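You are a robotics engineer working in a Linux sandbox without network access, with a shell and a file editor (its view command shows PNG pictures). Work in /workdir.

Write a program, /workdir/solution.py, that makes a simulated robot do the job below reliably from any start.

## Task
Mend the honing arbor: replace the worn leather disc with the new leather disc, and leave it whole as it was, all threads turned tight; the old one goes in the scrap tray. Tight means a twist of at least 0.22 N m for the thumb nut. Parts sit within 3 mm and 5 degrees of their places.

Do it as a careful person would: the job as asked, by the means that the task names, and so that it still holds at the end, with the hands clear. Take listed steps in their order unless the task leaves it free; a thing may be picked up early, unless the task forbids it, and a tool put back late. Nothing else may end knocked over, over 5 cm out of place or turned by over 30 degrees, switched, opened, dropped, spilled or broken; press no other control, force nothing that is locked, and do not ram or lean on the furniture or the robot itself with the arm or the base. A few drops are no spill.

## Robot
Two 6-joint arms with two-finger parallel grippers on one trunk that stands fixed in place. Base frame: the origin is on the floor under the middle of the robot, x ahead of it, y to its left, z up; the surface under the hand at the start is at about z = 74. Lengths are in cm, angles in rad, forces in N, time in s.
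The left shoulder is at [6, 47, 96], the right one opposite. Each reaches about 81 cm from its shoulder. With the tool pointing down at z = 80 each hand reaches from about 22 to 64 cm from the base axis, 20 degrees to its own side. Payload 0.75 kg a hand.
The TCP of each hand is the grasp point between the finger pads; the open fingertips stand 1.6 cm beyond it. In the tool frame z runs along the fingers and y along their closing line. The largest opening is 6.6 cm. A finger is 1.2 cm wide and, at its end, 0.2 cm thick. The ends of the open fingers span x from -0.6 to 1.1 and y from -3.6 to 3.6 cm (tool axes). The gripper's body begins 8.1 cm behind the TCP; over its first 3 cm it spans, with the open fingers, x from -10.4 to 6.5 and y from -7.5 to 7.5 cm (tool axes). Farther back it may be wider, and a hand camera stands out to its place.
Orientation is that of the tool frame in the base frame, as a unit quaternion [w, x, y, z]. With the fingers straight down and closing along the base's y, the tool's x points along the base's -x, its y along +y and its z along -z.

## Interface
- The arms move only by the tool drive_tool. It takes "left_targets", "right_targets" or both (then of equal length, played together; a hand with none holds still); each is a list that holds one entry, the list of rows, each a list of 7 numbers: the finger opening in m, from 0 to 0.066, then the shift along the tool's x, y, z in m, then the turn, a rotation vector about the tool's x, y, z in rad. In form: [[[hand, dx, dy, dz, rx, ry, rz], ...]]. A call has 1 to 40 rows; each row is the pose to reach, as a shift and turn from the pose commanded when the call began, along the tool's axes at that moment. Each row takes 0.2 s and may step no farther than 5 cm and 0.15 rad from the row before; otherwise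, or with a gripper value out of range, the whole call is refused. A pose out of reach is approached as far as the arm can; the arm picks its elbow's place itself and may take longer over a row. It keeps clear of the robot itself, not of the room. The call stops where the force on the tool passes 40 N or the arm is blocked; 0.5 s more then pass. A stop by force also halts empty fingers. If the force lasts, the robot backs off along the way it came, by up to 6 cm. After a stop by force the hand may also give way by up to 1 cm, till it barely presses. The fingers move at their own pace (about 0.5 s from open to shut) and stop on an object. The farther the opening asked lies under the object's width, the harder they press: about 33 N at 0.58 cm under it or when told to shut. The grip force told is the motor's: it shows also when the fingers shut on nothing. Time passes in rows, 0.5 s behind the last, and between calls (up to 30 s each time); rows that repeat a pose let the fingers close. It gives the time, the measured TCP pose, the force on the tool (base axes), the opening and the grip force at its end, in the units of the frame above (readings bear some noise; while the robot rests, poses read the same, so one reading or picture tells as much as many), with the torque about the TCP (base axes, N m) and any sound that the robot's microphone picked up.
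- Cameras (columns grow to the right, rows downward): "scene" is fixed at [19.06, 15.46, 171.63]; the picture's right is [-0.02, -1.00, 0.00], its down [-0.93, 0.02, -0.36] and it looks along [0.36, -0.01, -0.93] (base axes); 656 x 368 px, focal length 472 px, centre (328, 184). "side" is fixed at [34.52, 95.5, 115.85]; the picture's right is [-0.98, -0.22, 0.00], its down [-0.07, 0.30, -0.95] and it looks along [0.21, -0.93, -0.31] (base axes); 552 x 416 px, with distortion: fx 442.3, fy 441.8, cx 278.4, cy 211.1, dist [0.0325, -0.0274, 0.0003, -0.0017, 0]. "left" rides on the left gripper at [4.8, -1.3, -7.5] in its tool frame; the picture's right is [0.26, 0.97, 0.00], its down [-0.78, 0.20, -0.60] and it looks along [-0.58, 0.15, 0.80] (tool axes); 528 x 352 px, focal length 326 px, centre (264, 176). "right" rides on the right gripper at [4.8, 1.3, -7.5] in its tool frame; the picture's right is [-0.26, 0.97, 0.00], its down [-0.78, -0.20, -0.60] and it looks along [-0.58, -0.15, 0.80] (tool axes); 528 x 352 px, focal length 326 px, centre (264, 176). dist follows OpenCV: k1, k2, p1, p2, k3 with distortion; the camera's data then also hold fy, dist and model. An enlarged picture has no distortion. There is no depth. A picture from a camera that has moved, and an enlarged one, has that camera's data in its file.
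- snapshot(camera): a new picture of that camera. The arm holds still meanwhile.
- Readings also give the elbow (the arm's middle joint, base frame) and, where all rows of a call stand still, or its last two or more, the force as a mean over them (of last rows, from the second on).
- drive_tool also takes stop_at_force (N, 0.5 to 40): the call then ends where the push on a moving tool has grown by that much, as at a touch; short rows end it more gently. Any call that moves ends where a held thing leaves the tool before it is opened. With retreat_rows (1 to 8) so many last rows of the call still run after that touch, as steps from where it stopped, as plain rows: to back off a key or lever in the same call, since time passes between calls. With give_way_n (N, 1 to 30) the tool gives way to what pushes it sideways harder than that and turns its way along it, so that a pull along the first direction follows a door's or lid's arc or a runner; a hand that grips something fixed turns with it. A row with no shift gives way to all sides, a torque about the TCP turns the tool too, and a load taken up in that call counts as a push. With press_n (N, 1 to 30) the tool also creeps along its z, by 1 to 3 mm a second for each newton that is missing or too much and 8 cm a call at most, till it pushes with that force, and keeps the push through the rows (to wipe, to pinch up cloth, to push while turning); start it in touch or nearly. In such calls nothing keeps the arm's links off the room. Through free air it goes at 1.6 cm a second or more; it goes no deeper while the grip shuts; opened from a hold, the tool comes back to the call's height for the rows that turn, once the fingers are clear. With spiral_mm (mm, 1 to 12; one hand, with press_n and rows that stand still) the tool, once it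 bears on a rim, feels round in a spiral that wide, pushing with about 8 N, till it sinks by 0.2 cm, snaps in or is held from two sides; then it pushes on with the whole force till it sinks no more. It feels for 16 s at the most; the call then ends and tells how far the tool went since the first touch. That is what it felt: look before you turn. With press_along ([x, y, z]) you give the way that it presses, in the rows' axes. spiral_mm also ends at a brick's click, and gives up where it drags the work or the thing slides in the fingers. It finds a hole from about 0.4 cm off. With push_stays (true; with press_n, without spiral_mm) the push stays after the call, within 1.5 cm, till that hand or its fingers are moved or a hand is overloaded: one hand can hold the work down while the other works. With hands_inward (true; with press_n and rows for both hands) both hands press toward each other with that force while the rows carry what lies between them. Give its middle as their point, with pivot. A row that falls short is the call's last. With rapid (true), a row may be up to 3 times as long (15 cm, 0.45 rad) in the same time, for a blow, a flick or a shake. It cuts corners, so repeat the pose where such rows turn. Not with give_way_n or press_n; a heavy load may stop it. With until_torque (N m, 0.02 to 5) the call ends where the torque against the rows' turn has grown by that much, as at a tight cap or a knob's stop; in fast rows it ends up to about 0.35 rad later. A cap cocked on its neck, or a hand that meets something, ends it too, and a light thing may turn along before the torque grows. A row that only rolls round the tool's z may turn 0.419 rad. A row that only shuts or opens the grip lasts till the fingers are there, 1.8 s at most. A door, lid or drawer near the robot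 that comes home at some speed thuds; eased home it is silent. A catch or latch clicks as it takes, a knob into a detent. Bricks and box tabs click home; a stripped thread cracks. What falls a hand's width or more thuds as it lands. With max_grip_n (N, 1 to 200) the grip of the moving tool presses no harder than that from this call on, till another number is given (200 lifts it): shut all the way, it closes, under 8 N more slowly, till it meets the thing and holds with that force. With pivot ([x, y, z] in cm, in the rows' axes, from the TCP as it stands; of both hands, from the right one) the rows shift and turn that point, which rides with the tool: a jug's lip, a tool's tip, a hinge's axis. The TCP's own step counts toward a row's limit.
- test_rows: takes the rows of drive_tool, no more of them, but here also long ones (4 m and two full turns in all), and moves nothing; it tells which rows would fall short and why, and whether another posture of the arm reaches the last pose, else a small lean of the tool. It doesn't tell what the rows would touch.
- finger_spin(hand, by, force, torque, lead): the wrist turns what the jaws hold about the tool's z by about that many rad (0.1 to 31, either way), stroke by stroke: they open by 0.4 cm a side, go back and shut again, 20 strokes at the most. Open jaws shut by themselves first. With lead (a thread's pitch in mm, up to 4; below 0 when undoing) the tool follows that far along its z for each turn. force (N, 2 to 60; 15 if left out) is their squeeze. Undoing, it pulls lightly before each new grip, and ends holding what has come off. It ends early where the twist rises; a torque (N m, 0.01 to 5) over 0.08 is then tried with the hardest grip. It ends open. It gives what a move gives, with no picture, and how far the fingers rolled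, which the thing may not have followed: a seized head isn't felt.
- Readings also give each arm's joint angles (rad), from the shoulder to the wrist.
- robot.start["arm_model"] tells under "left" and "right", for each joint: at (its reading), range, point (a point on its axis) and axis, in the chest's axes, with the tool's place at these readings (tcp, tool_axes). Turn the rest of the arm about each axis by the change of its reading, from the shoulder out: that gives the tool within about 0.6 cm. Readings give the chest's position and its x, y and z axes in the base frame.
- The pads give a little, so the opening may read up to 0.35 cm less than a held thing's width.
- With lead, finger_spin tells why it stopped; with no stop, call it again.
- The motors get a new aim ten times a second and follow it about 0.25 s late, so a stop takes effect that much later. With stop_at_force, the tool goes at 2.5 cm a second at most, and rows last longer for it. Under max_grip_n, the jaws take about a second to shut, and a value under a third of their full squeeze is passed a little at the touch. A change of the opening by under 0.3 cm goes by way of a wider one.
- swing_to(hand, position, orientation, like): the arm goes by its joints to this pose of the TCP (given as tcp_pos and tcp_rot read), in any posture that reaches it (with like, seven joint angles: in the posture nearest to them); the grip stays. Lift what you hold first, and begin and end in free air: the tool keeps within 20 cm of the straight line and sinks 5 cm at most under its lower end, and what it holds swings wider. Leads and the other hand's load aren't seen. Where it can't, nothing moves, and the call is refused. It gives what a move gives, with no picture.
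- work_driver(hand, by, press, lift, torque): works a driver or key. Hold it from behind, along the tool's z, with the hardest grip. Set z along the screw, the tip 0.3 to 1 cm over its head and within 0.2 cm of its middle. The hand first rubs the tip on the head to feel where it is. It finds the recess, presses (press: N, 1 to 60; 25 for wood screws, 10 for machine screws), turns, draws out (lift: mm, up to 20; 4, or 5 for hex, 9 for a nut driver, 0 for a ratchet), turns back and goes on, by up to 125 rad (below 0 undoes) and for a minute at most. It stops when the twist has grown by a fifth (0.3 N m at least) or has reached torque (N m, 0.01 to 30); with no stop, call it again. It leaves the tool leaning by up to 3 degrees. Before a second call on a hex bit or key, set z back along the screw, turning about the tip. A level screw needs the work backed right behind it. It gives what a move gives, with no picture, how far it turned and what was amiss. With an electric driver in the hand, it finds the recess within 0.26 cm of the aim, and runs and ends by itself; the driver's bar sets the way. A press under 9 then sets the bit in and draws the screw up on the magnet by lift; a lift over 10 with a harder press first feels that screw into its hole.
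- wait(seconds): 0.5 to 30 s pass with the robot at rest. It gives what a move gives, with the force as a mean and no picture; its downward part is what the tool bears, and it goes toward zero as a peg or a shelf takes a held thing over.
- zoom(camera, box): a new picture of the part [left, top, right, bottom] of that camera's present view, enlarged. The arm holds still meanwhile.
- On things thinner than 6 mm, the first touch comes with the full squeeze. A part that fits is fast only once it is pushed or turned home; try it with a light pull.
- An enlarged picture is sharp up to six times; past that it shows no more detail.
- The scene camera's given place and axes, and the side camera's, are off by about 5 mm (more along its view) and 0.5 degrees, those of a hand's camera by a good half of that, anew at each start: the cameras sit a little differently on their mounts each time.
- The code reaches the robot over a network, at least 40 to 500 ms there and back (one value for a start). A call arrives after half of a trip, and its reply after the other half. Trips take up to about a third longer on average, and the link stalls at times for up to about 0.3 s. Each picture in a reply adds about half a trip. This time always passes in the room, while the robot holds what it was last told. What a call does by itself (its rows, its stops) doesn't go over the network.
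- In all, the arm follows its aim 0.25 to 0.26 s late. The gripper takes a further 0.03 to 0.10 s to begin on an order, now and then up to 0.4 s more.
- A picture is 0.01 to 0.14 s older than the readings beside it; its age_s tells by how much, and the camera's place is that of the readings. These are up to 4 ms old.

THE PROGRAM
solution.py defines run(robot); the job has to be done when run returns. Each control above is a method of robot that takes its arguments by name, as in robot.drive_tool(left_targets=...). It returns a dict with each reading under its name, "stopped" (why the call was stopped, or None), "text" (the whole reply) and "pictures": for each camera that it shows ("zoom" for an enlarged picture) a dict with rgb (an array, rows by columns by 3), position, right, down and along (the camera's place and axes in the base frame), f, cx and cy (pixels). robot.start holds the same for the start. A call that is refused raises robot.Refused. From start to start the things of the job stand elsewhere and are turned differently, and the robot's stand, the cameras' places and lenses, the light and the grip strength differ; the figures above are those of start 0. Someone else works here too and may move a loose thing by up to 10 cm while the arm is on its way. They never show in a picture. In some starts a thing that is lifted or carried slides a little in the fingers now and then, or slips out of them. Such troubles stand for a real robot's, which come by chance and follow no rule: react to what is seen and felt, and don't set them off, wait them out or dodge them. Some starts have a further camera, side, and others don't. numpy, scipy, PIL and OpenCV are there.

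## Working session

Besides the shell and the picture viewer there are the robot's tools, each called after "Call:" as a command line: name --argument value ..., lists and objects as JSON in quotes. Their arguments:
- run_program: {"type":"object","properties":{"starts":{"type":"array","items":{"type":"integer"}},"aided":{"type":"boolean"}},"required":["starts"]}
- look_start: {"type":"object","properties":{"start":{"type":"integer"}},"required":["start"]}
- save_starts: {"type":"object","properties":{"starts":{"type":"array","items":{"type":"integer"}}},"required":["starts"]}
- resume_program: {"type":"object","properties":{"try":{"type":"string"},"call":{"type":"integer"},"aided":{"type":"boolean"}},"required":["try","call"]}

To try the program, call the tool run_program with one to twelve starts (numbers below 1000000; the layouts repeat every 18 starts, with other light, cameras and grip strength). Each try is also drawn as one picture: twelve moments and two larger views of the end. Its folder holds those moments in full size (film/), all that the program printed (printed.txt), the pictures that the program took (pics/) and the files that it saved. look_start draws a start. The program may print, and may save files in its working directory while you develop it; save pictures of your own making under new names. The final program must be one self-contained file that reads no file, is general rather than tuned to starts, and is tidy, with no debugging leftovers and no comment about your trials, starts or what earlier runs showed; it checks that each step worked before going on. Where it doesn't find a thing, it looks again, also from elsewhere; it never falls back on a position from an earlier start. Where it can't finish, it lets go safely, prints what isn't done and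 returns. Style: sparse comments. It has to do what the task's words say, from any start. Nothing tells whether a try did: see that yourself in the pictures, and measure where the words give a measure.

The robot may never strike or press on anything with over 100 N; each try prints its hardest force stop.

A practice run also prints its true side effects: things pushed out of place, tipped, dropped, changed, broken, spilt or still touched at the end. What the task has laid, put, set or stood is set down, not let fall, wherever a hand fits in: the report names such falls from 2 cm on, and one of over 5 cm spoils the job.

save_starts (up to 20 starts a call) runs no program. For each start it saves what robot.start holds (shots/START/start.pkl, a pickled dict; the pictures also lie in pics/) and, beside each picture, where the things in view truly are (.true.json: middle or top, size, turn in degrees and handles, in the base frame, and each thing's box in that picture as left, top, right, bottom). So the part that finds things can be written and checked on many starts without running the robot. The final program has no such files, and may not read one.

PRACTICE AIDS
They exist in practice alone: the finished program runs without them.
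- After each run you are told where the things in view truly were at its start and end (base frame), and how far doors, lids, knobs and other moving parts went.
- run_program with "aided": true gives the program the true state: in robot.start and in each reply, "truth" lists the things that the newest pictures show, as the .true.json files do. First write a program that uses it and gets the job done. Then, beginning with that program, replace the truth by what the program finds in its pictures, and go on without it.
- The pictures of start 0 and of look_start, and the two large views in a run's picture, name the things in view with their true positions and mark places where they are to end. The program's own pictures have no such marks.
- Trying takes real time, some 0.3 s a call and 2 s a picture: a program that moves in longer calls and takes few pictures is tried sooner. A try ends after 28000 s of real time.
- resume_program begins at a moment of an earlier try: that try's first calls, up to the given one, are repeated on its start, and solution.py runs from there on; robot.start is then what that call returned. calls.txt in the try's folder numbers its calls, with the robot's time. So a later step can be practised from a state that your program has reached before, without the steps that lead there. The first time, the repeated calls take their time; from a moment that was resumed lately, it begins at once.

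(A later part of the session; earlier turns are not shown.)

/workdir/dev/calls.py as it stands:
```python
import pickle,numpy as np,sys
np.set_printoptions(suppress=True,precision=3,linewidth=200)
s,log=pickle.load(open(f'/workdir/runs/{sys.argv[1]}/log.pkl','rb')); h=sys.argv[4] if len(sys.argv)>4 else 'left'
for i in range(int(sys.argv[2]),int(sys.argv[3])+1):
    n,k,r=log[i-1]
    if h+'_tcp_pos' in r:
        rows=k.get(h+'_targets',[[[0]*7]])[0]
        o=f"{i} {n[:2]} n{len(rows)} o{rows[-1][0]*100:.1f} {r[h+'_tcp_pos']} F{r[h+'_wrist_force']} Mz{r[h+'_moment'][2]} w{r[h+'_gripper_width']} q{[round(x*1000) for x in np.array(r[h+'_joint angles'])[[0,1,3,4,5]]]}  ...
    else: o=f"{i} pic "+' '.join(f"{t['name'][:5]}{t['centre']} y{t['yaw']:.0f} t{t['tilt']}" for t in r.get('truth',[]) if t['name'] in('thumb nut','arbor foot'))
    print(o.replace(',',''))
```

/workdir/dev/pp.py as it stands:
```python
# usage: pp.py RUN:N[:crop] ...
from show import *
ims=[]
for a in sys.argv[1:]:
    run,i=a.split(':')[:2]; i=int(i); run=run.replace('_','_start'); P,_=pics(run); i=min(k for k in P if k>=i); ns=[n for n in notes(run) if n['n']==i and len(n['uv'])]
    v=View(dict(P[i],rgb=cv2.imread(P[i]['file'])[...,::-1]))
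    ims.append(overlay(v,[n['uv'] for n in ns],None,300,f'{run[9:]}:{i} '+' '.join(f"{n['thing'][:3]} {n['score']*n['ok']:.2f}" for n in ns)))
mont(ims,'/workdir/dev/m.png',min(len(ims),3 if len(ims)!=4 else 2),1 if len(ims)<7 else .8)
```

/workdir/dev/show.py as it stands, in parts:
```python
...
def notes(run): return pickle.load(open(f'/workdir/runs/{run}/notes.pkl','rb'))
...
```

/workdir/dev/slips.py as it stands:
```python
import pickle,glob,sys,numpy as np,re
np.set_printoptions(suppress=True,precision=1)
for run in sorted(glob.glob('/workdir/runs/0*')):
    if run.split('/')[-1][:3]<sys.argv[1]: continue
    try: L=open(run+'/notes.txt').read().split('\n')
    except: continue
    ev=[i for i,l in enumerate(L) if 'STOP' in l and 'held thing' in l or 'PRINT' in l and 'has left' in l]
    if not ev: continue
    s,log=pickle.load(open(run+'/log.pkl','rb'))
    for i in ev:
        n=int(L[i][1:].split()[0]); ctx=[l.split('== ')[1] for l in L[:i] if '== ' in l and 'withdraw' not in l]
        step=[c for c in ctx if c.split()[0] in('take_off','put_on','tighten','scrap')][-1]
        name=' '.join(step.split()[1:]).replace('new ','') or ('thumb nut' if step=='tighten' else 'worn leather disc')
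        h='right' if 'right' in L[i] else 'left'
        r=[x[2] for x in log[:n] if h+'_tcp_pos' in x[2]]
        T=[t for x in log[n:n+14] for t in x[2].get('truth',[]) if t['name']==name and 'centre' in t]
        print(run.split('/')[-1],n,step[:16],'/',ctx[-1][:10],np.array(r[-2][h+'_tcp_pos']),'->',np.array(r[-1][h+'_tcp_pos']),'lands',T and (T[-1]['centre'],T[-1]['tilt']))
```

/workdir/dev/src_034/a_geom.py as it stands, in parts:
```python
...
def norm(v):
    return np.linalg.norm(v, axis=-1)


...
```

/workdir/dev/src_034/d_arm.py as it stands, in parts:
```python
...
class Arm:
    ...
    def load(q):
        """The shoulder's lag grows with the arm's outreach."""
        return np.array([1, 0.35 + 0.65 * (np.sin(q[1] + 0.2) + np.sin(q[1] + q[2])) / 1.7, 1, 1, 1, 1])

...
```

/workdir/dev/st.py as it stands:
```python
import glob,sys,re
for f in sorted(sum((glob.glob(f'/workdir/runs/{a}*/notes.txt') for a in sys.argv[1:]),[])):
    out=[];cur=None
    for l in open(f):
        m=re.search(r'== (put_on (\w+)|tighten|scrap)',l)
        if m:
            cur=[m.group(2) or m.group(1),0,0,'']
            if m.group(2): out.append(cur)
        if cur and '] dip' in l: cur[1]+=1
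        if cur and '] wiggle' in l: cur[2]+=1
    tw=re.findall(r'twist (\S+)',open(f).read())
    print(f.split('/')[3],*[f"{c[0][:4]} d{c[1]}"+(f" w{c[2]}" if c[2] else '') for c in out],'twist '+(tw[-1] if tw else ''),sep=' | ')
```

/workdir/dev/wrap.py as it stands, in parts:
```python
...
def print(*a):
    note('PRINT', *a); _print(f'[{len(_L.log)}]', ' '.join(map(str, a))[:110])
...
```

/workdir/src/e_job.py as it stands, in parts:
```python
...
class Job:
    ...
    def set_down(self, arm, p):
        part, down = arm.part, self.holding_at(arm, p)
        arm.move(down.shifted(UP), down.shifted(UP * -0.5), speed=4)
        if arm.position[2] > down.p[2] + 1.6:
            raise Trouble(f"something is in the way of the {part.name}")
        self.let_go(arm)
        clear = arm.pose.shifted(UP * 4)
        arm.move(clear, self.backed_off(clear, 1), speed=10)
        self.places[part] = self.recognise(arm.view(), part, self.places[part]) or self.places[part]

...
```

```bash
cd /workdir; ./nt 037_start2033 66 100 'nudge|withdraw|search.*None' 230; cd dev; python3 calls.py 037_start2033 74 86; python3 st.py 037; python3 slips.py 036
```

```text
[66 139s] move l [38.2 30.4 75.6] err [0.07 -0.11 0.55] lean 1 q [0. 0.56 -0. ]
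[67 141s] grip 6.600 6.590
[68 144s] move l [36. 31.4 81.1] err [0.02 -0.04 -0.21] lean 1 q [0.01 0.67 -0.01]
[69 144s] recognise flange [38.08 30.51 74.04] tilt [0.1 0.8] s 1.00 | true
[69 144s] == take_off felt
[70 148s] move l [42.9 2.8 93.8] err [0.05 -0.08 -0.18] lean 0 q [0. 1.67 0.14]
[71 148s] loc arbor [47.7 9.2 74.26] tilt [0.2 -0.6] s 0.98 | true
[71 148s] loc arbor [47.71 9.19 74.26] tilt [0.2 -0.6] s 0.67 | true
[71 148s] loc arbor [47.71 9.2 74.26] tilt [0.3 -0.6] s 0.64 | true
[71 148s] on_spindle felt True 0.000
[72 151s] move l [47.8 9.2 92.9] err [-0.08 -0.14 -1.02] lean 1 q [0. 1.55 -0. ]
[73 151s] loc arbor [47.97 9. 74.3 ] tilt [0.4 -0.3] s 0.95 | true
[74 154s] move l [48.2 8.8 87.1] err [0. -0. 0.] lean 0 q [0. 1.41 -0.01]
[74 154s] trim [0. -0. 0.]
[75 155s] grip 3.500 4.560
[76 158s] move l [48.2 8.8 93.2] err [0.02 0.06 -0.35] lean 1 q [0. 1.6 -0. ]
[77 158s] loc felt [48.02 8.96 90.53] tilt [0.5 -0.7] s 0.99 | true
[77 158s] loc arbor None | true
[77 158s] loc arbor None | true
[77 158s] == park left
[78 163s] move l [30.7 31.9 81.3] err [0.13 -0.09 0.08] lean 1 q [0.01 0.62 -0.01]
[79 163s] loc felt [30.56 31.96 79.05] tilt [1.2 -0.9] s 0.95 | true
[79 163s] == set_down left
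[80 166s] STOP drive_tool stopped in row 11 (left hand): the force on the tool passed its limit at 42 N (the readings are from after the stop); the commanded pose is now the measured one
[80 166s] PRINT Trouble: the left arm stopped in row 11 (left hand): the force on the tool passed its limit at 42 N (the readings are from after the stop); the commanded pose is now the measured one
[80 166s] == take_off felt
[80 166s] == park left
[82 170s] move l [30.7 31.9 81.4] err [0.17 -0.07 -0.18] lean 2 q [0.02 0.58 -0.03]
[83 170s] loc felt [30.68 31.96 78.77] tilt [1. -0.5] s 0.97 | true
[83 170s] == set_down left
[84 173s] move l [30.7 31.9 75.9] err [0.2 -0.13 0.61] lean 4 q [0.03 0.36 -0.04]
[85 175s] grip 6.600 6.610
[86 177s] move l [28.6 33.1 81.4] err [0.15 -0.04 0.01] lean 4 q [0.02 0.52 -0.03]
[87 177s] recognise felt [30.68 32.03 74.17] tilt [0.7 -0.4] s 1.00 | true
[87 177s] == take_off worn
[88 182s] move l [42.9 2.8 93.8] err [0.14 0.28 0.15] lean 0 q [0. 1.66 0.13]
[89 182s] loc arbor [47.7 9.18 74.26] tilt [0.1 -0.4] s 0.97 | true
[89 182s] loc arbor None | true
[89 182s] loc arbor [47.72 9.19 74.26] tilt [0.2 -0.5] s 0.78 | true
[89 182s] on_spindle worn True 0.000
[90 184s] move l [47.7 9.3 93. ] err [0.06 0.1 -0.75] lean 1 q [0. 1.54 -0. ]
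[91 184s] loc arbor [47.93 9.03 74.28] tilt [0.3 -0. ] s 0.95 | true
[92 188s] move l [48.2 8.9 85.2] err [-0.14 -0.05 -0.01] lean 0 q [0.01 1.35 -0. ]
[94 190s] trim [0.08 -0.04 -0.06]
[95 192s] grip 4.300 5.280
[96 195s] move l [48.2 8.8 93.3] err [-0.16 0.03 -0.71] lean 1 q [0. 1.59 -0. ]
[97 195s] loc worn [47.87 8.89 90.25] tilt [0.9 -0.9] s 1.00 | true
[97 195s] loc arbor None | true
[97 195s] loc arbor None | true
[97 195s] == park left
[98 200s] move l [33.6 0.4 81.4] err [0.08 0.14 0. ] lean 1 q [0. 1.13 0. ]
[99 200s] loc worn [33.56 0.68 79.03] tilt [-0. -0.2] s 1.00 | true
[99 200s] == set_down left
[100 203s] move l [33.6 0.4 75.9] err [0.1 0.19 0.75] lean 1 q [0. 1.03 -0.01]
74 dr n10 o6.6 [48.25 8.75 87.15] F[1.2 0.3 -1.0] Mz0.01 w6.59 q[735 860 843 3 1407] r-0.0 
75 dr n2 o3.5 [48.19 8.76 87.19] F[-5.3 4.4 -0.1] Mz0.0 w4.56 q[735 859 841 3 1412] r-0.0 
76 dr n11 o3.5 [48.21 8.82 92.84] F[-1.1 0.8 -0.9] Mz0.01 w4.56 q[735 853 665 2 1602] r-0.0 
77 pic 
78 dr n18 o3.5 [30.8 31.84 81.4] F[-0.8 0.3 -1.0] Mz0.03 w4.56 q[546 127 2351 7 620] r-0.0 
79 pic 
80 dr n11 o3.5 [30.95 31.81 76.58] F[-0.3 -0.2 4.6] Mz-0.04 w4.56 q[543 278 2393 14 389] r-0.0 STOP
81 sw n1 o0.0 [30.86 31.86 76.6] F[-2.4 1.6 -0.2] Mz0.0 w4.56 q[543 276 2393 14 394] r-0.0 
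82 dr n7 o3.5 [30.88 31.85 81.19] F[0.9 0.0 -0.6] Mz0.0 w4.56 q[539 124 2370 17 579] r-0.0 
83 pic 
84 dr n10 o3.5 [30.86 31.82 76.55] F[-8.0 3.5 27.0] Mz0.01 w4.56 q[539 271 2412 33 356] r-0.0 
85 dr n2 o6.6 [30.83 31.79 76.58] F[0.7 -0.6 1.1] Mz0.01 w6.61 q[539 271 2410 38 360] r-0.0 
86 dr n10 o6.6 [28.79 33.09 81.41] F[0.5 -1.1 -2.9] Mz-0.02 w6.61 q[539 45 2478 24 517] r-0.0 
037_start2022 | new d1 | felt d1 w1 | flan d1 | thum d2 | twist 0.492
037_start2023 | new d1 | felt d1 w1 | flan d1 | thum d2 | twist 0.413
037_start2024 | new d1 | felt d1 w1 | flan d1 | thum d2 | twist 0.441
037_start2025 | new d1 | felt d1 | flan d1 | thum d2 | twist 0.451
037_start2026 | new d2 | felt d2 | flan d1 | thum d2 | twist 0.411
037_start2027 | new d1 | felt d1 w1 | flan d1 | thum d2 | twist 0.406
037_start2028 | new d1 | felt d1 w1 | flan d1 | thum d2 | twist 0.401
037_start2029 | new d4 | felt d1 w1 | flan d1 w1 | thum d2 | twist 0.417
037_start2030 | new d2 | felt d1 | flan d1 w1 | thum d2 | twist 0.449
037_start2031 | new d1 | felt d1 | flan d1 w1 | thum d4 | twist 0.430
037_start2032 | new d1 | felt d1 | flan d1 | thum d2 | twist 0.452
037_start2033 | new d0 | new d0 | new d2 | felt d1 w1 | flan d2 | thum d2 | twist 0.430
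036_start2018 35 scrap / park left [58.9 16.1 78.8] -> [31.8  2.2 81.6] lands ([44.7, 21.6, 83.6], 0)
037_start2023 66 take_off flange / take_off f [42.8 11.5 88.4] -> [42.8 11.5 92.7] lands []
037_start2033 113 put_on new leath / pick_up le [60.1 28.6 79.5] -> [57.  24.5 94.4] lands []
037_start2033 132 put_on new leath / pick_up le [59.5 28.8 79.3] -> [55.8 23.1 93.9] lands []
```

```bash
cd /workdir/dev; python3 pp.py 037_2033:72 037_2033:74 037_2033:81 037_2033:84 037_2033:88 037_2033:92
```

```text
(no output)
```

View /workdir/dev/m.png

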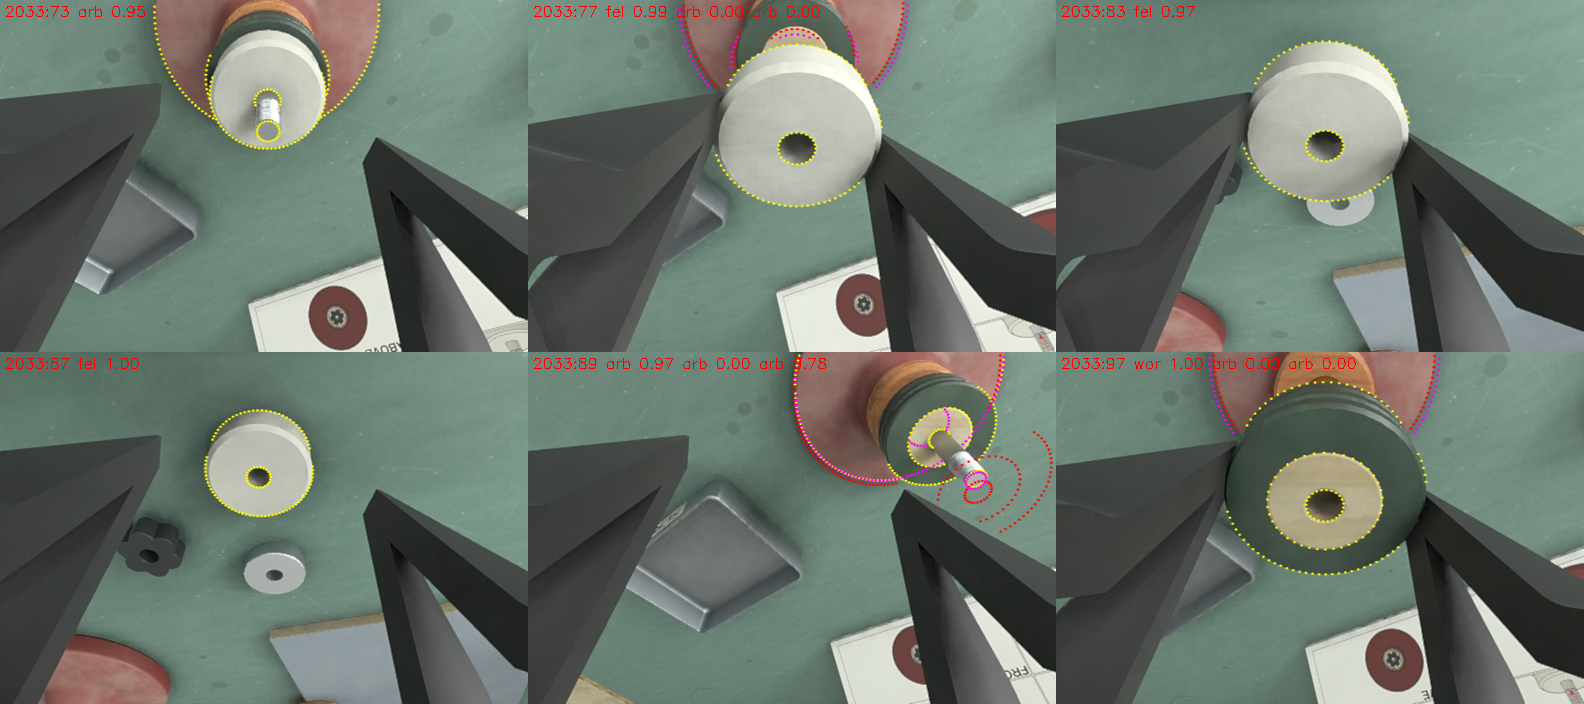

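```bash
cd /workdir/dev; cat > t72.py <<'E'
import pickle,glob,sys,re,numpy as np
np.set_printoptions(suppress=True,precision=2,linewidth=200)
rows=[];big=[]
for run in sorted(sum((glob.glob(f'/workdir/runs/{a}*') for a in sys.argv[1:]),[])):
    try: L=open(run+'/notes.txt').read().split('\n')
    except: continue
    s,log=pickle.load(open(run+'/log.pkl','rb'))
    sd=set()
    for i,l in enumerate(L):
        if '== set_down' in l:
            h=l.split()[-1]; m=re.match(r'\[(\d+) .*move .* err \[(.*?)\]',L[i+1])
            if not m: continue
            n=int(m.group(1)); r=log[n-1][2]; p=np.array(r[h+'_tcp_pos']); sd.add(n)
            d=np.hypot(p[0]-6,p[1]-47*(1 if h=='left' else -1))
            rows.append((d,float(m.group(2).split()[2]),r[h+'_wrist_force'][2],r[h+'_gripper_width']))
    for n,(nm,k,r) in enumerate(log,1):
        for h in('left','right'):
            if h+'_wrist_force' in r and np.linalg.norm(r[h+'_wrist_force'])>19 and n not in sd:
                ctx=[l for l in L if re.match(r'\[(\d+) ',l) and int(l[1:].split()[0])<=n]
                big.append((run[14:],n,r[h+'_wrist_force'],[c.split('== ')[1] for c in ctx if '== ' in c and 'withdraw' not in c and int(c[1:].split()[0])<n][-1],ctx[-1][:40]))
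rows=np.array(rows)
for lo in range(28,70,4):
    r=rows[(rows[:,0]>=lo)&(rows[:,0]<lo+4)]
    if len(r): print(lo,len(r),'err',np.percentile(r[:,1],[0,10,50,90,100]),'F',np.percentile(r[:,2],[0,10,50,90,100]))
print(len(big))
for b in sorted(big,key=lambda b:-np.linalg.norm(b[2]))[:25]: print(*b)
E
python3 t72.py 024 030 034 037
```

```text
28 34 err [0.44 0.47 0.55 0.64 0.91] F [ 1.8   5.69 12.1  19.51 27.  ]
32 37 err [0.4  0.47 0.56 0.69 0.91] F [ 2.    5.36 10.1  14.6  15.9 ]
36 39 err [0.18 0.41 0.55 0.74 0.88] F [-0.6  2.9  7.2 13.6 22.2]
40 17 err [0.48 0.51 0.67 0.85 0.89] F [ 2.    2.76  5.2  12.28 13.4 ]
44 9 err [0.42 0.52 0.63 0.71 0.73] F [ 3.8  3.8  7.  11.  13. ]
48 7 err [0.54 0.55 0.64 1.03 1.1 ] F [-0.1   1.76  4.    6.04  7.6 ]
52 38 err [0.23 0.36 0.57 1.01 1.07] F [-1.    0.67  2.8   5.33  8.1 ]
56 17 err [0.4  0.42 0.52 0.77 0.87] F [-0.2   0.38  2.1   5.94  8.8 ]
60 17 err [0.4  0.41 0.62 0.68 0.74] F [0.   0.4  1.8  5.96 9.  ]
64 2 err [0.52 0.54 0.62 0.71 0.73] F [0.3  0.83 2.95 5.07 5.6 ]
1
034_start353 30 [17.6, -9.9, 2.1] take_off thumb nut [30 48s] turn False -2.892 rise 0.069 tw
```

```bash
cd /workdir; sed -i 's/down.shifted(UP \* -0.5)/down.shifted(UP * -0.2)/' src/e_job.py; grep -n "down.shifted" src/e_job.py; ./build.sh dev/wrap.py; true
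```

```text
351:        arm.move(down.shifted(UP), down.shifted(UP * -0.2), speed=4)
```

Call:
run_program --starts '[3033,3134,3235,3336,3437,3538,3639,3740,3841,3942,4043,4144]'

```text
start 3033: the program ran to its end; ended at 586 s after 282 calls; force stops 0; side effects: none; picture: runs/038_start3033/film.png
truly, at the start (base frame, cm): arbor foot middle [47.4, 4.5, 81.5], turned -60.0 degrees; reeded disc middle [47.4, 4.5, 80.1], turned -60.0 degrees; brass spacer middle [47.4, 4.5, 81.8], turned -60.0 degrees; leather disc middle [47.5, 35.6, 75.9], turned 117.0 degrees; felt disc middle [47.4, 4.5, 85.5], turned -60.0 degrees; flange middle [47.4, 4.5, 86.9], turned -60.0 degrees; thumb nut middle [47.4, 4.5, 88.4], turned -60.0 degrees; worn leather disc middle [47.4, 4.5, 83.6], turned -60.0 degrees; scrap tray top [54.4, -18.7, 74.4], turned -83.0 degrees; scrap tray middle [54.4, -18.7, 75.7], turned -83.0 degrees
truly, at the end (base frame, cm): arbor foot middle [47.4, 4.9, 81.5], turned -58.0 degrees; reeded disc middle [47.4, 4.9, 80.1], turned -58.0 degrees; brass spacer middle [47.4, 4.9, 81.8], turned -58.0 degrees; leather disc middle [47.4, 4.9, 83.6], turned 89.0 degrees; felt disc middle [47.4, 4.9, 85.5], turned -63.0 degrees; flange middle [47.4, 4.9, 86.9], turned -62.0 degrees; thumb nut middle [47.4, 4.9, 88.4], turned 68.0 degrees; worn leather disc middle [54.7, -18.7, 75.4], turned -105.0 degrees; scrap tray top [54.4, -18.7, 74.4], turned -83.0 degrees; orange t-shirt middle [54.1, 57.7, 78.3], its own corners (two of the hem, then the upper outer ends) [[55.0, 48.3, 74.4], [52.4, 58.7, 74.2], [66.9, 49.7, 75.1], [47.5, 51.2, 74.1]], the middle of its top edge [57.4, 68.7, 74.4], 12% lying open; disc board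 middle [56.5, 31.0, 74.4], turned -90.0 degrees; scrap tray middle [54.4, -18.7, 75.7], turned -83.0 degrees
real 1105 cpu 18 sim 586.3

start 3134: the program ran to its end; ended at 498 s after 259 calls; force stops 0; side effects: none; picture: runs/038_start3134/film.png
truly, at the start (base frame, cm): arbor foot middle [44.7, 21.6, 81.5], turned -89.0 degrees; reeded disc middle [44.7, 21.6, 80.1], turned -89.0 degrees; brass spacer middle [44.7, 21.6, 81.8], turned -89.0 degrees; leather disc middle [59.1, 15.9, 75.0], turned 6.0 degrees; felt disc middle [44.7, 21.6, 85.5], turned -89.0 degrees; flange middle [44.7, 21.6, 86.9], turned -89.0 degrees; thumb nut middle [44.7, 21.6, 88.4], turned -89.0 degrees; worn leather disc middle [44.7, 21.6, 83.6], turned -89.0 degrees; scrap tray top [55.1, -3.4, 74.4], turned -121.0 degrees; scrap tray middle [55.1, -3.4, 75.7], turned -121.0 degrees; disc board middle [59.9, 42.0, 74.4], turned -84.0 degrees
truly, at the end (base frame, cm): arbor foot middle [44.6, 21.6, 81.5], turned -90.0 degrees; reeded disc middle [44.6, 21.6, 80.1], turned -90.0 degrees; brass spacer middle [44.6, 21.6, 81.8], turned -90.0 degrees; leather disc middle [44.5, 21.6, 83.6], turned 32.0 degrees; felt disc middle [44.6, 21.6, 85.5], turned -86.0 degrees; flange middle [44.6, 21.6, 86.9], turned -88.0 degrees; thumb nut middle [44.6, 21.6, 88.4], turned 35.0 degrees; worn leather disc middle [55.9, -2.3, 75.4], turned -125.0 degrees; scrap tray top [55.1, -3.5, 74.4], turned -121.0 degrees; disc board middle [59.9, 42.0, 74.4], turned -84.0 degrees; orange t-shirt middle [54.1, 67.7, 78.3], its own corners (two of the hem, then the upper outer ends) [[55.0, 58.3, 74.4], [52.4, 68.7, 74.2], [66.9, 59.7, 75.1], [47.5, 61.2, 74.1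]], the middle of its top edge [57.4, 78.7, 74.4], 12% lying open
real 968 cpu 18 sim 497.7

start 3235: the program ran to its end; ended at 536 s after 280 calls; force stops 0; side effects: none; picture: runs/038_start3235/film.png
truly, at the start (base frame, cm): arbor foot middle [43.8, 6.6, 81.5], turned -47.0 degrees; reeded disc middle [43.8, 6.6, 80.1], turned -47.0 degrees; brass spacer middle [43.8, 6.6, 81.8], turned -47.0 degrees; leather disc middle [40.6, 39.7, 75.8], turned -46.0 degrees; felt disc middle [43.8, 6.6, 85.5], turned -47.0 degrees; flange middle [43.8, 6.6, 86.9], turned -47.0 degrees; thumb nut middle [43.8, 6.6, 88.4], turned -47.0 degrees; worn leather disc middle [43.8, 6.6, 83.6], turned -47.0 degrees; scrap tray top [49.0, -14.0, 74.4], turned -90.0 degrees; scrap tray middle [49.0, -14.0, 75.7], turned -90.0 degrees
truly, at the end (base frame, cm): arbor foot middle [43.9, 6.8, 81.5], turned -45.0 degrees; reeded disc middle [43.9, 6.8, 80.1], turned -45.0 degrees; brass spacer middle [43.9, 6.8, 81.8], turned -45.0 degrees; leather disc middle [43.9, 6.8, 83.6], turned 36.0 degrees; felt disc middle [43.9, 6.8, 85.5], turned -45.0 degrees; flange middle [43.9, 6.8, 86.9], turned -46.0 degrees; thumb nut middle [43.9, 6.8, 88.4], turned 86.0 degrees; worn leather disc middle [49.0, -14.2, 75.4], turned -113.0 degrees; scrap tray top [49.0, -14.0, 74.4], turned -90.0 degrees; disc board middle [52.2, 40.7, 74.4], turned -90.0 degrees; orange t-shirt middle [49.1, 62.7, 78.3], its own corners (two of the hem, then the upper outer ends) [[50.0, 53.3, 74.4], [47.4, 63.7, 74.2], [61.9, 54.7, 75.1], [42.5, 56.2, 74.1]], the middle of its top edge [52.4, 73.7, 74.4], 12% lying open; scrap tray middle [49.0, -14.0, 75.7], turned -90.0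 degrees
real 977 cpu 18 sim 535.5

start 3336: the program ran to its end; ended at 514 s after 265 calls; force stops 0; side effects: none; picture: runs/038_start3336/film.png
truly, at the start (base frame, cm): arbor foot middle [47.7, 21.0, 81.5], turned -74.0 degrees; reeded disc middle [47.7, 21.0, 80.1], turned -74.0 degrees; brass spacer middle [47.7, 21.0, 81.8], turned -74.0 degrees; leather disc middle [47.4, 49.2, 75.9], turned -141.0 degrees; felt disc middle [47.7, 21.0, 85.5], turned -74.0 degrees; flange middle [47.7, 21.0, 86.9], turned -74.0 degrees; thumb nut middle [47.7, 21.0, 88.4], turned -74.0 degrees; worn leather disc middle [47.7, 21.0, 83.6], turned -74.0 degrees; scrap tray top [49.8, -2.4, 74.4], turned -109.0 degrees; scrap tray middle [49.8, -2.4, 75.7], turned -109.0 degrees; disc board middle [51.8, 45.9, 74.4], turned -112.0 degrees
truly, at the end (base frame, cm): arbor foot middle [47.5, 20.9, 81.5], turned -75.0 degrees; reeded disc middle [47.5, 20.9, 80.1], turned -75.0 degrees; brass spacer middle [47.5, 20.9, 81.8], turned -76.0 degrees; leather disc middle [47.5, 20.9, 83.6], turned -177.0 degrees; felt disc middle [47.5, 20.9, 85.5], turned -82.0 degrees; flange middle [47.5, 20.9, 86.9], turned -78.0 degrees; thumb nut middle [47.5, 20.9, 88.4], turned 78.0 degrees; worn leather disc middle [50.0, -2.1, 75.4], turned -92.0 degrees; scrap tray top [49.8, -2.4, 74.4], turned -109.0 degrees; disc board middle [51.8, 45.9, 74.4], turned -112.0 degrees
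real 974 cpu 19 sim 513.9

start 3437: the program ran to its end; ended at 540 s after 304 calls; force stops 0; side effects: none; picture: runs/038_start3437/film.png
truly, at the start (base frame, cm): arbor foot middle [48.2, 9.1, 81.5], turned -120.0 degrees; reeded disc middle [48.2, 9.1, 80.1], turned -120.0 degrees; brass spacer middle [48.2, 9.1, 81.8], turned -120.0 degrees; leather disc middle [60.5, 28.5, 75.9], turned 77.0 degrees; felt disc middle [48.2, 9.1, 85.5], turned -120.0 degrees; flange middle [48.2, 9.1, 86.9], turned -120.0 degrees; thumb nut middle [48.2, 9.1, 88.4], turned -120.0 degrees; worn leather disc middle [48.2, 9.1, 83.6], turned -120.0 degrees; scrap tray top [55.5, -13.9, 74.4], turned -80.0 degrees; scrap tray middle [55.5, -13.9, 75.7], turned -80.0 degrees
truly, at the end (base frame, cm): arbor foot middle [48.2, 9.2, 81.5], turned -120.0 degrees; reeded disc middle [48.2, 9.1, 80.1], turned -120.0 degrees; brass spacer middle [48.2, 9.1, 81.8], turned -120.0 degrees; leather disc middle [48.2, 9.2, 83.6], turned 26.0 degrees; felt disc middle [48.2, 9.2, 85.5], turned -90.0 degrees; flange middle [48.2, 9.1, 86.9], turned -119.0 degrees; thumb nut middle [48.2, 9.2, 88.4], turned 28.0 degrees; worn leather disc middle [55.3, -13.5, 75.4], turned -164.0 degrees; scrap tray top [55.5, -13.9, 74.4], turned -80.0 degrees; disc board middle [56.5, 37.9, 74.4], turned -90.0 degrees; orange t-shirt middle [54.1, 62.7, 78.3], its own corners (two of the hem, then the upper outer ends) [[55.0, 53.3, 74.4], [52.4, 63.7, 74.2], [66.9, 54.7, 75.1], [47.5, 56.2, 74.1]], the middle of its top edge [57.4, 73.7, 74.4], 12% lying open
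real 986 cpu 16 sim 540.3

start 3538: the program ran to its end; ended at 530 s after 290 calls; force stops 0; side effects: none; picture: runs/038_start3538/film.png
truly, at the start (base frame, cm): arbor foot middle [46.8, 7.4, 81.5], turned -43.0 degrees; reeded disc middle [46.8, 7.4, 80.1], turned -43.0 degrees; brass spacer middle [46.8, 7.4, 81.8], turned -43.0 degrees; leather disc middle [51.5, 22.8, 75.0], turned -102.0 degrees; felt disc middle [46.8, 7.4, 85.5], turned -43.0 degrees; flange middle [46.8, 7.4, 86.9], turned -43.0 degrees; thumb nut middle [46.8, 7.4, 88.4], turned -43.0 degrees; worn leather disc middle [46.8, 7.4, 83.6], turned -43.0 degrees; scrap tray top [55.5, -13.5, 74.4], turned -95.0 degrees; scrap tray middle [55.5, -13.5, 75.7], turned -95.0 degrees
truly, at the end (base frame, cm): arbor foot middle [46.8, 7.4, 81.5], turned -43.0 degrees; reeded disc middle [46.8, 7.4, 80.1], turned -43.0 degrees; brass spacer middle [46.8, 7.4, 81.8], turned -43.0 degrees; leather disc middle [46.8, 7.4, 83.6], turned -119.0 degrees; felt disc middle [46.8, 7.4, 85.5], turned -44.0 degrees; flange middle [46.8, 7.4, 86.9], turned -44.0 degrees; thumb nut middle [46.8, 7.4, 88.4], turned 74.0 degrees; worn leather disc middle [55.8, -13.5, 75.4], turned -114.0 degrees; scrap tray top [55.5, -13.5, 74.4], turned -95.0 degrees; disc board middle [56.7, 37.2, 74.4], turned -80.0 degrees; orange t-shirt middle [54.1, 62.7, 78.3], its own corners (two of the hem, then the upper outer ends) [[55.0, 53.3, 74.4], [52.4, 63.7, 74.2], [66.9, 54.7, 75.1], [47.5, 56.2, 74.1]], the middle of its top edge [57.4, 73.7, 74.4], 12% lying open
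real 964 cpu 18 sim 530.0

start 3639: the program ran to its end; ended at 541 s after 269 calls; force stops 0; side effects: none; picture: runs/038_start3639/film.png
truly, at the start (base frame, cm): arbor foot middle [45.6, 11.4, 81.5], turned -89.0 degrees; reeded disc middle [45.6, 11.4, 80.1], turned -89.0 degrees; brass spacer middle [45.6, 11.4, 81.8], turned -89.0 degrees; leather disc middle [49.6, 35.2, 75.9], turned -143.0 degrees; felt disc middle [45.6, 11.4, 85.5], turned -89.0 degrees; flange middle [45.6, 11.4, 86.9], turned -89.0 degrees; thumb nut middle [45.6, 11.4, 88.4], turned -89.0 degrees; worn leather disc middle [45.6, 11.4, 83.6], turned -89.0 degrees; scrap tray top [46.9, -7.9, 74.4], turned -77.0 degrees; scrap tray middle [46.9, -7.9, 75.7], turned -77.0 degrees
truly, at the end (base frame, cm): arbor foot middle [45.5, 11.4, 81.5], turned -90.0 degrees; reeded disc middle [45.5, 11.4, 80.1], turned -90.0 degrees; brass spacer middle [45.5, 11.3, 81.8], turned -91.0 degrees; leather disc middle [45.5, 11.4, 83.6], turned -174.0 degrees; felt disc middle [45.5, 11.4, 85.5], turned -28.0 degrees; flange middle [45.5, 11.4, 86.9], turned -30.0 degrees; thumb nut middle [45.5, 11.4, 88.4], turned 30.0 degrees; worn leather disc middle [46.8, -7.9, 75.4], turned 179.0 degrees; scrap tray top [46.9, -7.9, 74.4], turned -77.0 degrees; disc board middle [51.2, 36.6, 74.4], turned -89.0 degrees; orange t-shirt middle [49.1, 62.7, 78.3], its own corners (two of the hem, then the upper outer ends) [[50.0, 53.3, 74.4], [47.4, 63.7, 74.2], [61.9, 54.7, 75.1], [42.5, 56.2, 74.1]], the middle of its top edge [52.4, 73.7, 74.4], 12% lying open
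real 1022 cpu 16 sim 541.1

start 3740: the program ran to its end; ended at 551 s after 290 calls; force stops 0; side effects: none; picture: runs/038_start3740/film.png
truly, at the start (base frame, cm): arbor foot middle [51.3, 11.5, 81.5], turned -126.0 degrees; reeded disc middle [51.3, 11.5, 80.1], turned -126.0 degrees; brass spacer middle [51.3, 11.5, 81.8], turned -126.0 degrees; leather disc middle [44.4, 32.8, 75.9], turned 21.0 degrees; felt disc middle [51.3, 11.5, 85.5], turned -126.0 degrees; flange middle [51.3, 11.5, 86.9], turned -126.0 degrees; thumb nut middle [51.3, 11.5, 88.4], turned -126.0 degrees; worn leather disc middle [51.3, 11.5, 83.6], turned -126.0 degrees; scrap tray top [50.8, -13.1, 74.4], turned -101.0 degrees; scrap tray middle [50.8, -13.1, 75.7], turned -101.0 degrees
truly, at the end (base frame, cm): arbor foot middle [51.3, 11.5, 81.5], turned -126.0 degrees; reeded disc middle [51.3, 11.5, 80.1], turned -126.0 degrees; brass spacer middle [51.3, 11.5, 81.8], turned -126.0 degrees; leather disc middle [51.3, 11.6, 83.6], turned 35.0 degrees; felt disc middle [51.3, 11.6, 85.5], turned -126.0 degrees; flange middle [51.3, 11.6, 86.9], turned -76.0 degrees; thumb nut middle [51.3, 11.5, 88.4], turned -29.0 degrees; worn leather disc middle [50.7, -13.3, 75.4], turned -173.0 degrees; scrap tray top [50.8, -13.1, 74.4], turned -101.0 degrees; disc board middle [52.3, 35.7, 74.4], turned -96.0 degrees; orange t-shirt middle [49.1, 62.7, 78.3], its own corners (two of the hem, then the upper outer ends) [[50.0, 53.3, 74.4], [47.4, 63.7, 74.2], [61.9, 54.7, 75.1], [42.5, 56.2, 74.1]], the middle of its top edge [52.4, 73.7, 74.4], 12% lying open; scrap tray middle [50.8, -13.1, 75.7], turned -101.0 degrees
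real 980 cpu 22 sim 550.5

start 3841: the program ran to its end; ended at 516 s after 265 calls; force stops 0; side effects: none; picture: runs/038_start3841/film.png
truly, at the start (base frame, cm): arbor foot middle [42.7, 10.9, 81.5], turned -88.0 degrees; reeded disc middle [42.7, 10.9, 80.1], turned -88.0 degrees; brass spacer middle [42.7, 10.9, 81.8], turned -88.0 degrees; leather disc middle [62.4, 15.7, 75.0], turned 108.0 degrees; felt disc middle [42.7, 10.9, 85.5], turned -88.0 degrees; flange middle [42.7, 10.9, 86.9], turned -88.0 degrees; thumb nut middle [42.7, 10.9, 88.4], turned -88.0 degrees; worn leather disc middle [42.7, 10.9, 83.6], turned -88.0 degrees; scrap tray top [49.1, -13.6, 74.4], turned -88.0 degrees; scrap tray middle [49.1, -13.6, 75.7], turned -88.0 degrees
truly, at the end (base frame, cm): arbor foot middle [42.2, 10.8, 81.5], turned -92.0 degrees; reeded disc middle [42.2, 10.8, 80.1], turned -92.0 degrees; brass spacer middle [42.2, 10.8, 81.8], turned -92.0 degrees; leather disc middle [42.2, 10.8, 83.6], turned 88.0 degrees; felt disc middle [42.2, 10.8, 85.5], turned -94.0 degrees; flange middle [42.2, 10.8, 86.9], turned -93.0 degrees; thumb nut middle [42.2, 10.8, 88.4], turned 54.0 degrees; worn leather disc middle [49.1, -14.0, 75.4], turned -156.0 degrees; scrap tray top [49.1, -13.6, 74.4], turned -88.0 degrees; disc board middle [54.5, 38.6, 74.4], turned -74.0 degrees; orange t-shirt middle [49.1, 62.7, 78.3], its own corners (two of the hem, then the upper outer ends) [[50.0, 53.3, 74.4], [47.4, 63.7, 74.2], [61.9, 54.7, 75.1], [42.5, 56.2, 74.1]], the middle of its top edge [52.4, 73.7, 74.4], 12% lying open; scrap tray middle [49.1, -13.6, 75.7], turned -88.0 degrees
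real 975 cpu 16 sim 516.4

start 3942: the program ran to its end; ended at 482 s after 244 calls; force stops 0; side effects: none; picture: runs/038_start3942/film.png
truly, at the start (base frame, cm): arbor foot middle [48.3, 21.4, 81.5], turned -91.0 degrees; reeded disc middle [48.3, 21.4, 80.1], turned -91.0 degrees; brass spacer middle [48.3, 21.4, 81.8], turned -91.0 degrees; leather disc middle [44.0, 42.8, 75.6], turned 67.0 degrees; felt disc middle [48.3, 21.4, 85.5], turned -91.0 degrees; flange middle [48.3, 21.4, 86.9], turned -91.0 degrees; thumb nut middle [48.3, 21.4, 88.4], turned -91.0 degrees; worn leather disc middle [48.3, 21.4, 83.6], turned -91.0 degrees; scrap tray top [49.1, -1.3, 74.4], turned -104.0 degrees; scrap tray middle [49.1, -1.3, 75.7], turned -104.0 degrees
truly, at the end (base frame, cm): arbor foot middle [48.3, 21.5, 81.5], turned -91.0 degrees; reeded disc middle [48.3, 21.5, 80.1], turned -91.0 degrees; brass spacer middle [48.2, 21.4, 81.8], turned -91.0 degrees; leather disc middle [48.2, 21.5, 83.6], turned 42.0 degrees; felt disc middle [48.3, 21.5, 85.5], turned -35.0 degrees; flange middle [48.3, 21.5, 86.9], turned -91.0 degrees; thumb nut middle [48.3, 21.5, 88.4], turned 44.0 degrees; worn leather disc middle [48.8, -1.0, 75.4], turned 168.0 degrees; scrap tray top [49.1, -1.3, 74.4], turned -104.0 degrees; disc board middle [56.2, 45.5, 74.4], turned -83.0 degrees; orange t-shirt middle [54.1, 67.7, 78.3], its own corners (two of the hem, then the upper outer ends) [[55.0, 58.3, 74.4], [52.4, 68.7, 74.2], [66.9, 59.7, 75.1], [47.5, 61.2, 74.1]], the middle of its top edge [57.4, 78.7, 74.4], 12% lying open
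real 963 cpu 17 sim 481.7

start 4043: the program ran to its end; ended at 697 s after 396 calls; force stops 0; side effects: none; picture: runs/038_start4043/film.png
truly, at the start (base frame, cm): arbor foot middle [57.1, 18.8, 81.5], turned -53.0 degrees; reeded disc middle [57.1, 18.8, 80.1], turned -53.0 degrees; brass spacer middle [57.1, 18.8, 81.8], turned -53.0 degrees; leather disc middle [42.2, 48.6, 75.9], turned 64.0 degrees; felt disc middle [57.1, 18.8, 85.5], turned -53.0 degrees; flange middle [57.1, 18.8, 86.9], turned -53.0 degrees; thumb nut middle [57.1, 18.8, 88.4], turned -53.0 degrees; worn leather disc middle [57.1, 18.8, 83.6], turned -53.0 degrees; scrap tray top [49.2, -2.5, 74.4], turned -92.0 degrees; scrap tray middle [49.2, -2.5, 75.7], turned -92.0 degrees; disc board middle [51.4, 46.6, 74.4], turned -90.0 degrees
truly, at the end (base frame, cm): arbor foot middle [57.0, 18.8, 81.5], turned -53.0 degrees; reeded disc middle [57.0, 18.8, 80.1], turned -53.0 degrees; brass spacer middle [57.0, 18.8, 81.8], turned -53.0 degrees; leather disc middle [57.0, 18.8, 83.6], turned 35.0 degrees; felt disc middle [57.0, 18.8, 85.5], turned -49.0 degrees; flange middle [56.9, 18.8, 86.9], turned -48.0 degrees; thumb nut middle [57.0, 18.8, 88.4], turned -1.0 degrees; worn leather disc middle [48.9, -2.5, 75.4], turned -97.0 degrees; scrap tray top [49.2, -2.5, 74.4], turned -92.0 degrees; disc board middle [51.4, 46.6, 74.4], turned -90.0 degrees
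[68] Trouble: the left arm stopped in row 17 (left hand): the held thing left the tool; the commanded pose is now t
[252] Trouble: the flange does not stay put in the fingers
[267] Trouble: the left arm stopped in row 7 (left hand): the held thing left the tool; the commanded pose is now th
real 1222 cpu 26 sim 696.9

start 4144: the program ran to its end; ended at 524 s after 282 calls; force stops 0; side effects: none; picture: runs/038_start4144/film.png
truly, at the start (base frame, cm): arbor foot middle [45.6, 12.1, 81.5], turned -76.0 degrees; reeded disc middle [45.6, 12.1, 80.1], turned -76.0 degrees; brass spacer middle [45.6, 12.1, 81.8], turned -76.0 degrees; leather disc middle [57.5, 28.8, 75.9], turned 151.0 degrees; felt disc middle [45.6, 12.1, 85.5], turned -76.0 degrees; flange middle [45.6, 12.1, 86.9], turned -76.0 degrees; thumb nut middle [45.6, 12.1, 88.4], turned -76.0 degrees; worn leather disc middle [45.6, 12.1, 83.6], turned -76.0 degrees; scrap tray top [54.7, -8.6, 74.4], turned -89.0 degrees; scrap tray middle [54.7, -8.6, 75.7], turned -89.0 degrees
truly, at the end (base frame, cm): arbor foot middle [44.9, 11.9, 81.5], turned -81.0 degrees; reeded disc middle [44.9, 11.9, 80.1], turned -81.0 degrees; brass spacer middle [44.9, 11.9, 81.8], turned -81.0 degrees; leather disc middle [44.9, 11.9, 83.6], turned 152.0 degrees; felt disc middle [44.9, 11.9, 85.5], turned -82.0 degrees; flange middle [44.9, 11.9, 86.9], turned -83.0 degrees; thumb nut middle [44.9, 11.9, 88.4], turned 33.0 degrees; worn leather disc middle [54.8, -8.6, 75.4], turned -145.0 degrees; scrap tray top [54.7, -8.6, 74.4], turned -89.0 degrees; disc board middle [59.9, 36.7, 74.4], turned -114.0 degrees; orange t-shirt middle [54.1, 62.7, 78.3], its own corners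 (two of the hem, then the upper outer ends) [[55.0, 53.3, 74.4], [52.4, 63.7, 74.2], [66.9, 54.7, 75.1], [47.5, 56.2, 74.1]], the middle of its top edge [57.4, 73.7, 74.4], 12% lying open
real 984 cpu 25 sim 524.2
```

```bash
cd /workdir/dev; python3 t72.py 038; python3 st.py 038; python3 slips.py 038
```

```text
28 8 err [0.17 0.2  0.29 0.35 0.4 ] F [1.   1.7  3.45 8.38 8.8 ]
32 15 err [0.11 0.13 0.28 0.42 0.5 ] F [-0.8 -0.5  2.4  7.3 15.7]
36 6 err [0.18 0.18 0.29 0.55 0.65] F [-1.1   0.25  3.25  9.1  12.6 ]
40 10 err [0.09 0.17 0.33 0.45 0.59] F [-0.7   0.65  2.9   5.97  6.6 ]
44 2 err [0.24 0.27 0.39 0.5  0.53] F [2.   2.05 2.25 2.45 2.5 ]
48 3 err [0.05 0.1  0.28 0.4  0.43] F [-0.4   0.26  2.9   4.34  4.7 ]
52 12 err [-0.08  0.04  0.27  0.5   0.78] F [-0.8  -0.23  2.2   5.36  5.9 ]
56 5 err [0.15 0.22 0.38 0.66 0.77] F [3.6  3.76 5.1  7.46 8.1 ]
60 3 err [0.3  0.3  0.32 0.38 0.39] F [-0.1   0.56  3.2   5.84  6.5 ]
64 2 err [0.27 0.28 0.32 0.35 0.36] F [1.8  1.88 2.2  2.52 2.6 ]
0
038_start3033 | new d2 w1 | felt d1 | flan d1 | thum d2 | twist 0.423
038_start3134 | new d1 | felt d1 | flan d1 w1 | thum d2 | twist 0.458
038_start3235 | new d1 | felt d1 w1 | flan d1 w1 | thum d2 | twist 0.489
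038_start3336 | new d1 | felt d1 | flan d1 | thum d2 | twist 0.419
038_start3437 | new d1 | felt d2 | flan d1 w1 | thum d2 | twist 0.420
038_start3538 | new d1 | felt d1 | flan d1 | thum d2 | twist 0.443
038_start3639 | new d1 | felt d1 | flan d1 | thum d2 | twist 0.415
038_start3740 | new d1 | felt d1 | flan d1 | thum d2 | twist 0.474
038_start3841 | new d3 w1 | felt d1 | flan d1 | thum d2 | twist 0.438
038_start3942 | new d1 | felt d1 | flan d1 | thum d2 | twist 0.406
038_start4043 | new d1 | felt d2 | flan d1 | flan d0 | flan d1 | thum d2 | twist 0.428
038_start4144 | new d1 | felt d1 w1 | flan d1 | thum d2 | twist 0.417
038_start4043 68 take_off flange / park left [57.2 18.8 92.4] -> [33.8 31.9 81.2] lands []
038_start4043 267 put_on flange / pick_up le [39.7 19.9 76.2] -> [39.8 19.8 79.3] lands []
```

```bash
cd /workdir; ./nt 038_start4043 160 300 'nudge|withdraw|search.*None|trim|grip|grasps' 150 | sed 's/ | true//' | grep -v "move" | head -120
```

```text
[162 299s] loc felt [57.12 18.77 89.55] tilt [0. 0.2] s 0.99
[164 303s] dip [0.09 -0.03 0.17] aim [0.11 -0.06 14.9 ] hold [0.54 -0.04 2.52]
[172 314s] loc felt [57.01 18.77 89.56] tilt [0.5 0. ] s 0.99
[173 316s] dip [-0.08 0.06 -0.73] aim [0.03 -0.06 14.9 ] hold [0.54 -0.04 2.53]
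[175 320s] seat 0.199
[178 324s] loc arbor [56.34 19.14 74.14] tilt [0.5 -0.5] s 0.99
[178 324s] loc arbor [56.34 19.12 74.14] tilt [0.3 -0.3] s 0.67
[178 324s] loc arbor [56.35 19.14 74.13] tilt [0.4 -0.4] s 0.61
[178 324s] on_spindle felt True 0.000
[178 324s] == put_on flange
[178 324s] == pick_up left flange
[180 329s] recognise flange [32.17 32.17 74.11] tilt [-0.2 -0.1] s 1.00
[182 332s] loc flange [32.14 31.98 74.12] tilt [-0.2 -0.3] s 0.95
[185 335s] loc flange [32.46 32.01 77.41] tilt [-0.8 -0.9] s 0.99
[185 335s] == park left
[187 338s] loc flange [33.64 31.86 79.21] tilt [-0.4 -0. ] s 0.99
[187 338s] == set_down left
[191 345s] recognise flange [33.7 32.03 74.06] tilt [-0.1 0.3] s 1.00
[191 345s] == pick_up left flange
[193 347s] recognise flange [33.73 32.07 74.05] tilt [-0.3 0.2] s 1.00
[196 352s] loc flange [33.72 31.83 74.1 ] tilt [-0.2 -0. ] s 0.95
[199 355s] loc flange [34.18 31.92 77.33] tilt [-1.1 -0.3] s 0.99
[199 355s] == park left
[201 358s] loc flange [33.59 31.92 79.16] tilt [-0.3 0.1] s 0.99
[201 358s] == set_down left
[205 365s] recognise flange [33.58 32.06 74.09] tilt [-0.2 0.1] s 1.00
[205 365s] == pick_up left flange
[207 367s] recognise flange [33.66 32.12 74.05] tilt [-0.4 0.2] s 1.00
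[209 370s] loc flange [33.65 31.92 74.1 ] tilt [-0.3 -0.3] s 0.96
[212 374s] loc flange [34. 31.93 77.3 ] tilt [-0.9 -0.2] s 0.99
[214 378s] loc flange [53.32 11.75 90.86] tilt [6.5 -2.9] s 0.98
[214 378s] loc arbor [56.31 19.12 74.13] tilt [0.6 -0.5] s 0.96
[214 378s] == park left
[216 382s] loc flange [39.54 19.87 79.09] tilt [-0.2 0.4] s 0.99
[216 382s] == set_down left
[220 389s] recognise flange [39.62 20.09 74.12] tilt [-0.1 0.1] s 1.00
[220 389s] == pick_up left flange
[222 391s] recognise flange [39.65 20.1 74.1 ] tilt [-0.2 0.1] s 1.00
[224 394s] loc flange [39.61 19.88 74.14] tilt [-0. -0.2] s 0.95
[227 398s] loc flange [39.78 19.82 77.27] tilt [-0.5 0.2] s 1.00
[229 402s] loc flange [53.47 11.61 91.08] tilt [3.9 -2.3] s 0.96
[229 402s] loc arbor [56.32 19.1 74.13] tilt [0.5 -0.4] s 0.98
[229 402s] == thread_on
[238 415s] loc flange [57.1 18.86 89.6 ] tilt [1.8 -0.6] s 0.96
[238 415s] dip False aim [0.11 -0.06 14.9 ] hold [0.16 0. 2.21]
[238 415s] == park left
[240 420s] loc flange [39.47 20.04 79.11] tilt [0.1 -0. ] s 1.00
[240 420s] == set_down left
[244 427s] recognise flange [39.46 20.19 74.11] tilt [-0. 0.2] s 1.00
[244 427s] == pick_up left flange
[246 429s] recognise flange [39.47 20.21 74.13] tilt [-0.1 -0. ] s 1.00
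[249 434s] loc flange [39.43 19.99 74.16] tilt [0. -0.1] s 0.95
[252 437s] loc flange [39.72 19.95 77.25] tilt [-0.6 -0.1] s 0.99
[252 437s] PRINT Trouble: the flange does not stay put in the fingers
[252 437s] == put_on flange
[254 441s] loc flange [53.17 11.8 90.65] tilt [7.8 -3.8] s 0.99
[254 441s] loc arbor [56.36 19.13 74.13] tilt [0.4 -0.4] s 0.98
[254 441s] == park left
[256 446s] loc flange [39.46 19.88 79.05] tilt [0.1 0.1] s 1.00
[256 446s] == set_down left
[260 453s] recognise flange [39.57 20.05 74.13] tilt [-0. 0.2] s 1.00
[260 453s] == pick_up left flange
[262 455s] recognise flange [39.63 20.06 74.1 ] tilt [-0.1 0. ] s 1.00
[265 460s] loc flange [39.55 19.83 74.14] tilt [0.1 -0.1] s 0.97
[267 463s] STOP drive_tool stopped in row 7 (left hand): the held thing left the tool; the commanded pose is now the measured one
[267 463s] PRINT Trouble: the left arm stopped in row 7 (left hand): the held thing left the tool; the commanded pose is now the measured one
[267 463s] == put_on flange
[267 463s] == pick_up left flange
[271 469s] recognise flange [39.6 20.05 74.09] tilt [-0.3 -0. ] s 1.00
[273 472s] loc flange [39.55 19.87 74.14] tilt [0.1 -0.2] s 0.96
[276 476s] loc flange [39.67 19.86 77.08] tilt [-0.4 0.4] s 1.00
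[278 480s] loc flange [53.38 11.67 90.22] tilt [4.8 -2.5] s 0.99
[278 480s] loc arbor [56.35 19.13 74.13] tilt [0.4 -0.5] s 0.98
[278 480s] == thread_on
[285 491s] loc flange [57.13 18.85 89.59] tilt [0.2 0. ] s 0.99
[286 493s] dip [-0.08 0.02 -0.9 ] aim [0.11 -0.06 14.9 ] hold [0.1 0.01 2.12]
[287 495s] seat -0.084
[290 499s] loc arbor [56.33 19.08 74.13] tilt [0.3 -0.5] s 0.90
[290 499s] loc arbor [56.23 19.03 74.13] tilt [-2.3 -1.7] s 0.59
[290 499s] loc arbor [56.33 19.09 74.13] tilt [0.4 -0.4] s 0.74
[290 499s] on_spindle flange True 0.000
[290 499s] == put_on nut
[290 499s] == pick_up left nut
[292 503s] recognise nut [33.74 24.7 74.05] tilt [-0.3 0.1] s 1.00
[295 508s] loc nut [33.74 24.46 74.09] tilt [-0.5 0.6] s 0.94
[298 512s] loc nut [33.91 24.45 77.21] tilt [-0.5 0.3] s 0.96
[300 516s] loc nut [53.11 11.8 91.24] tilt [4.6 -2.4] s 0.97
[300 516s] loc arbor [56.35 19.09 74.13] tilt [0.3 -0.4] s 0.90
[300 516s] == thread_on
```

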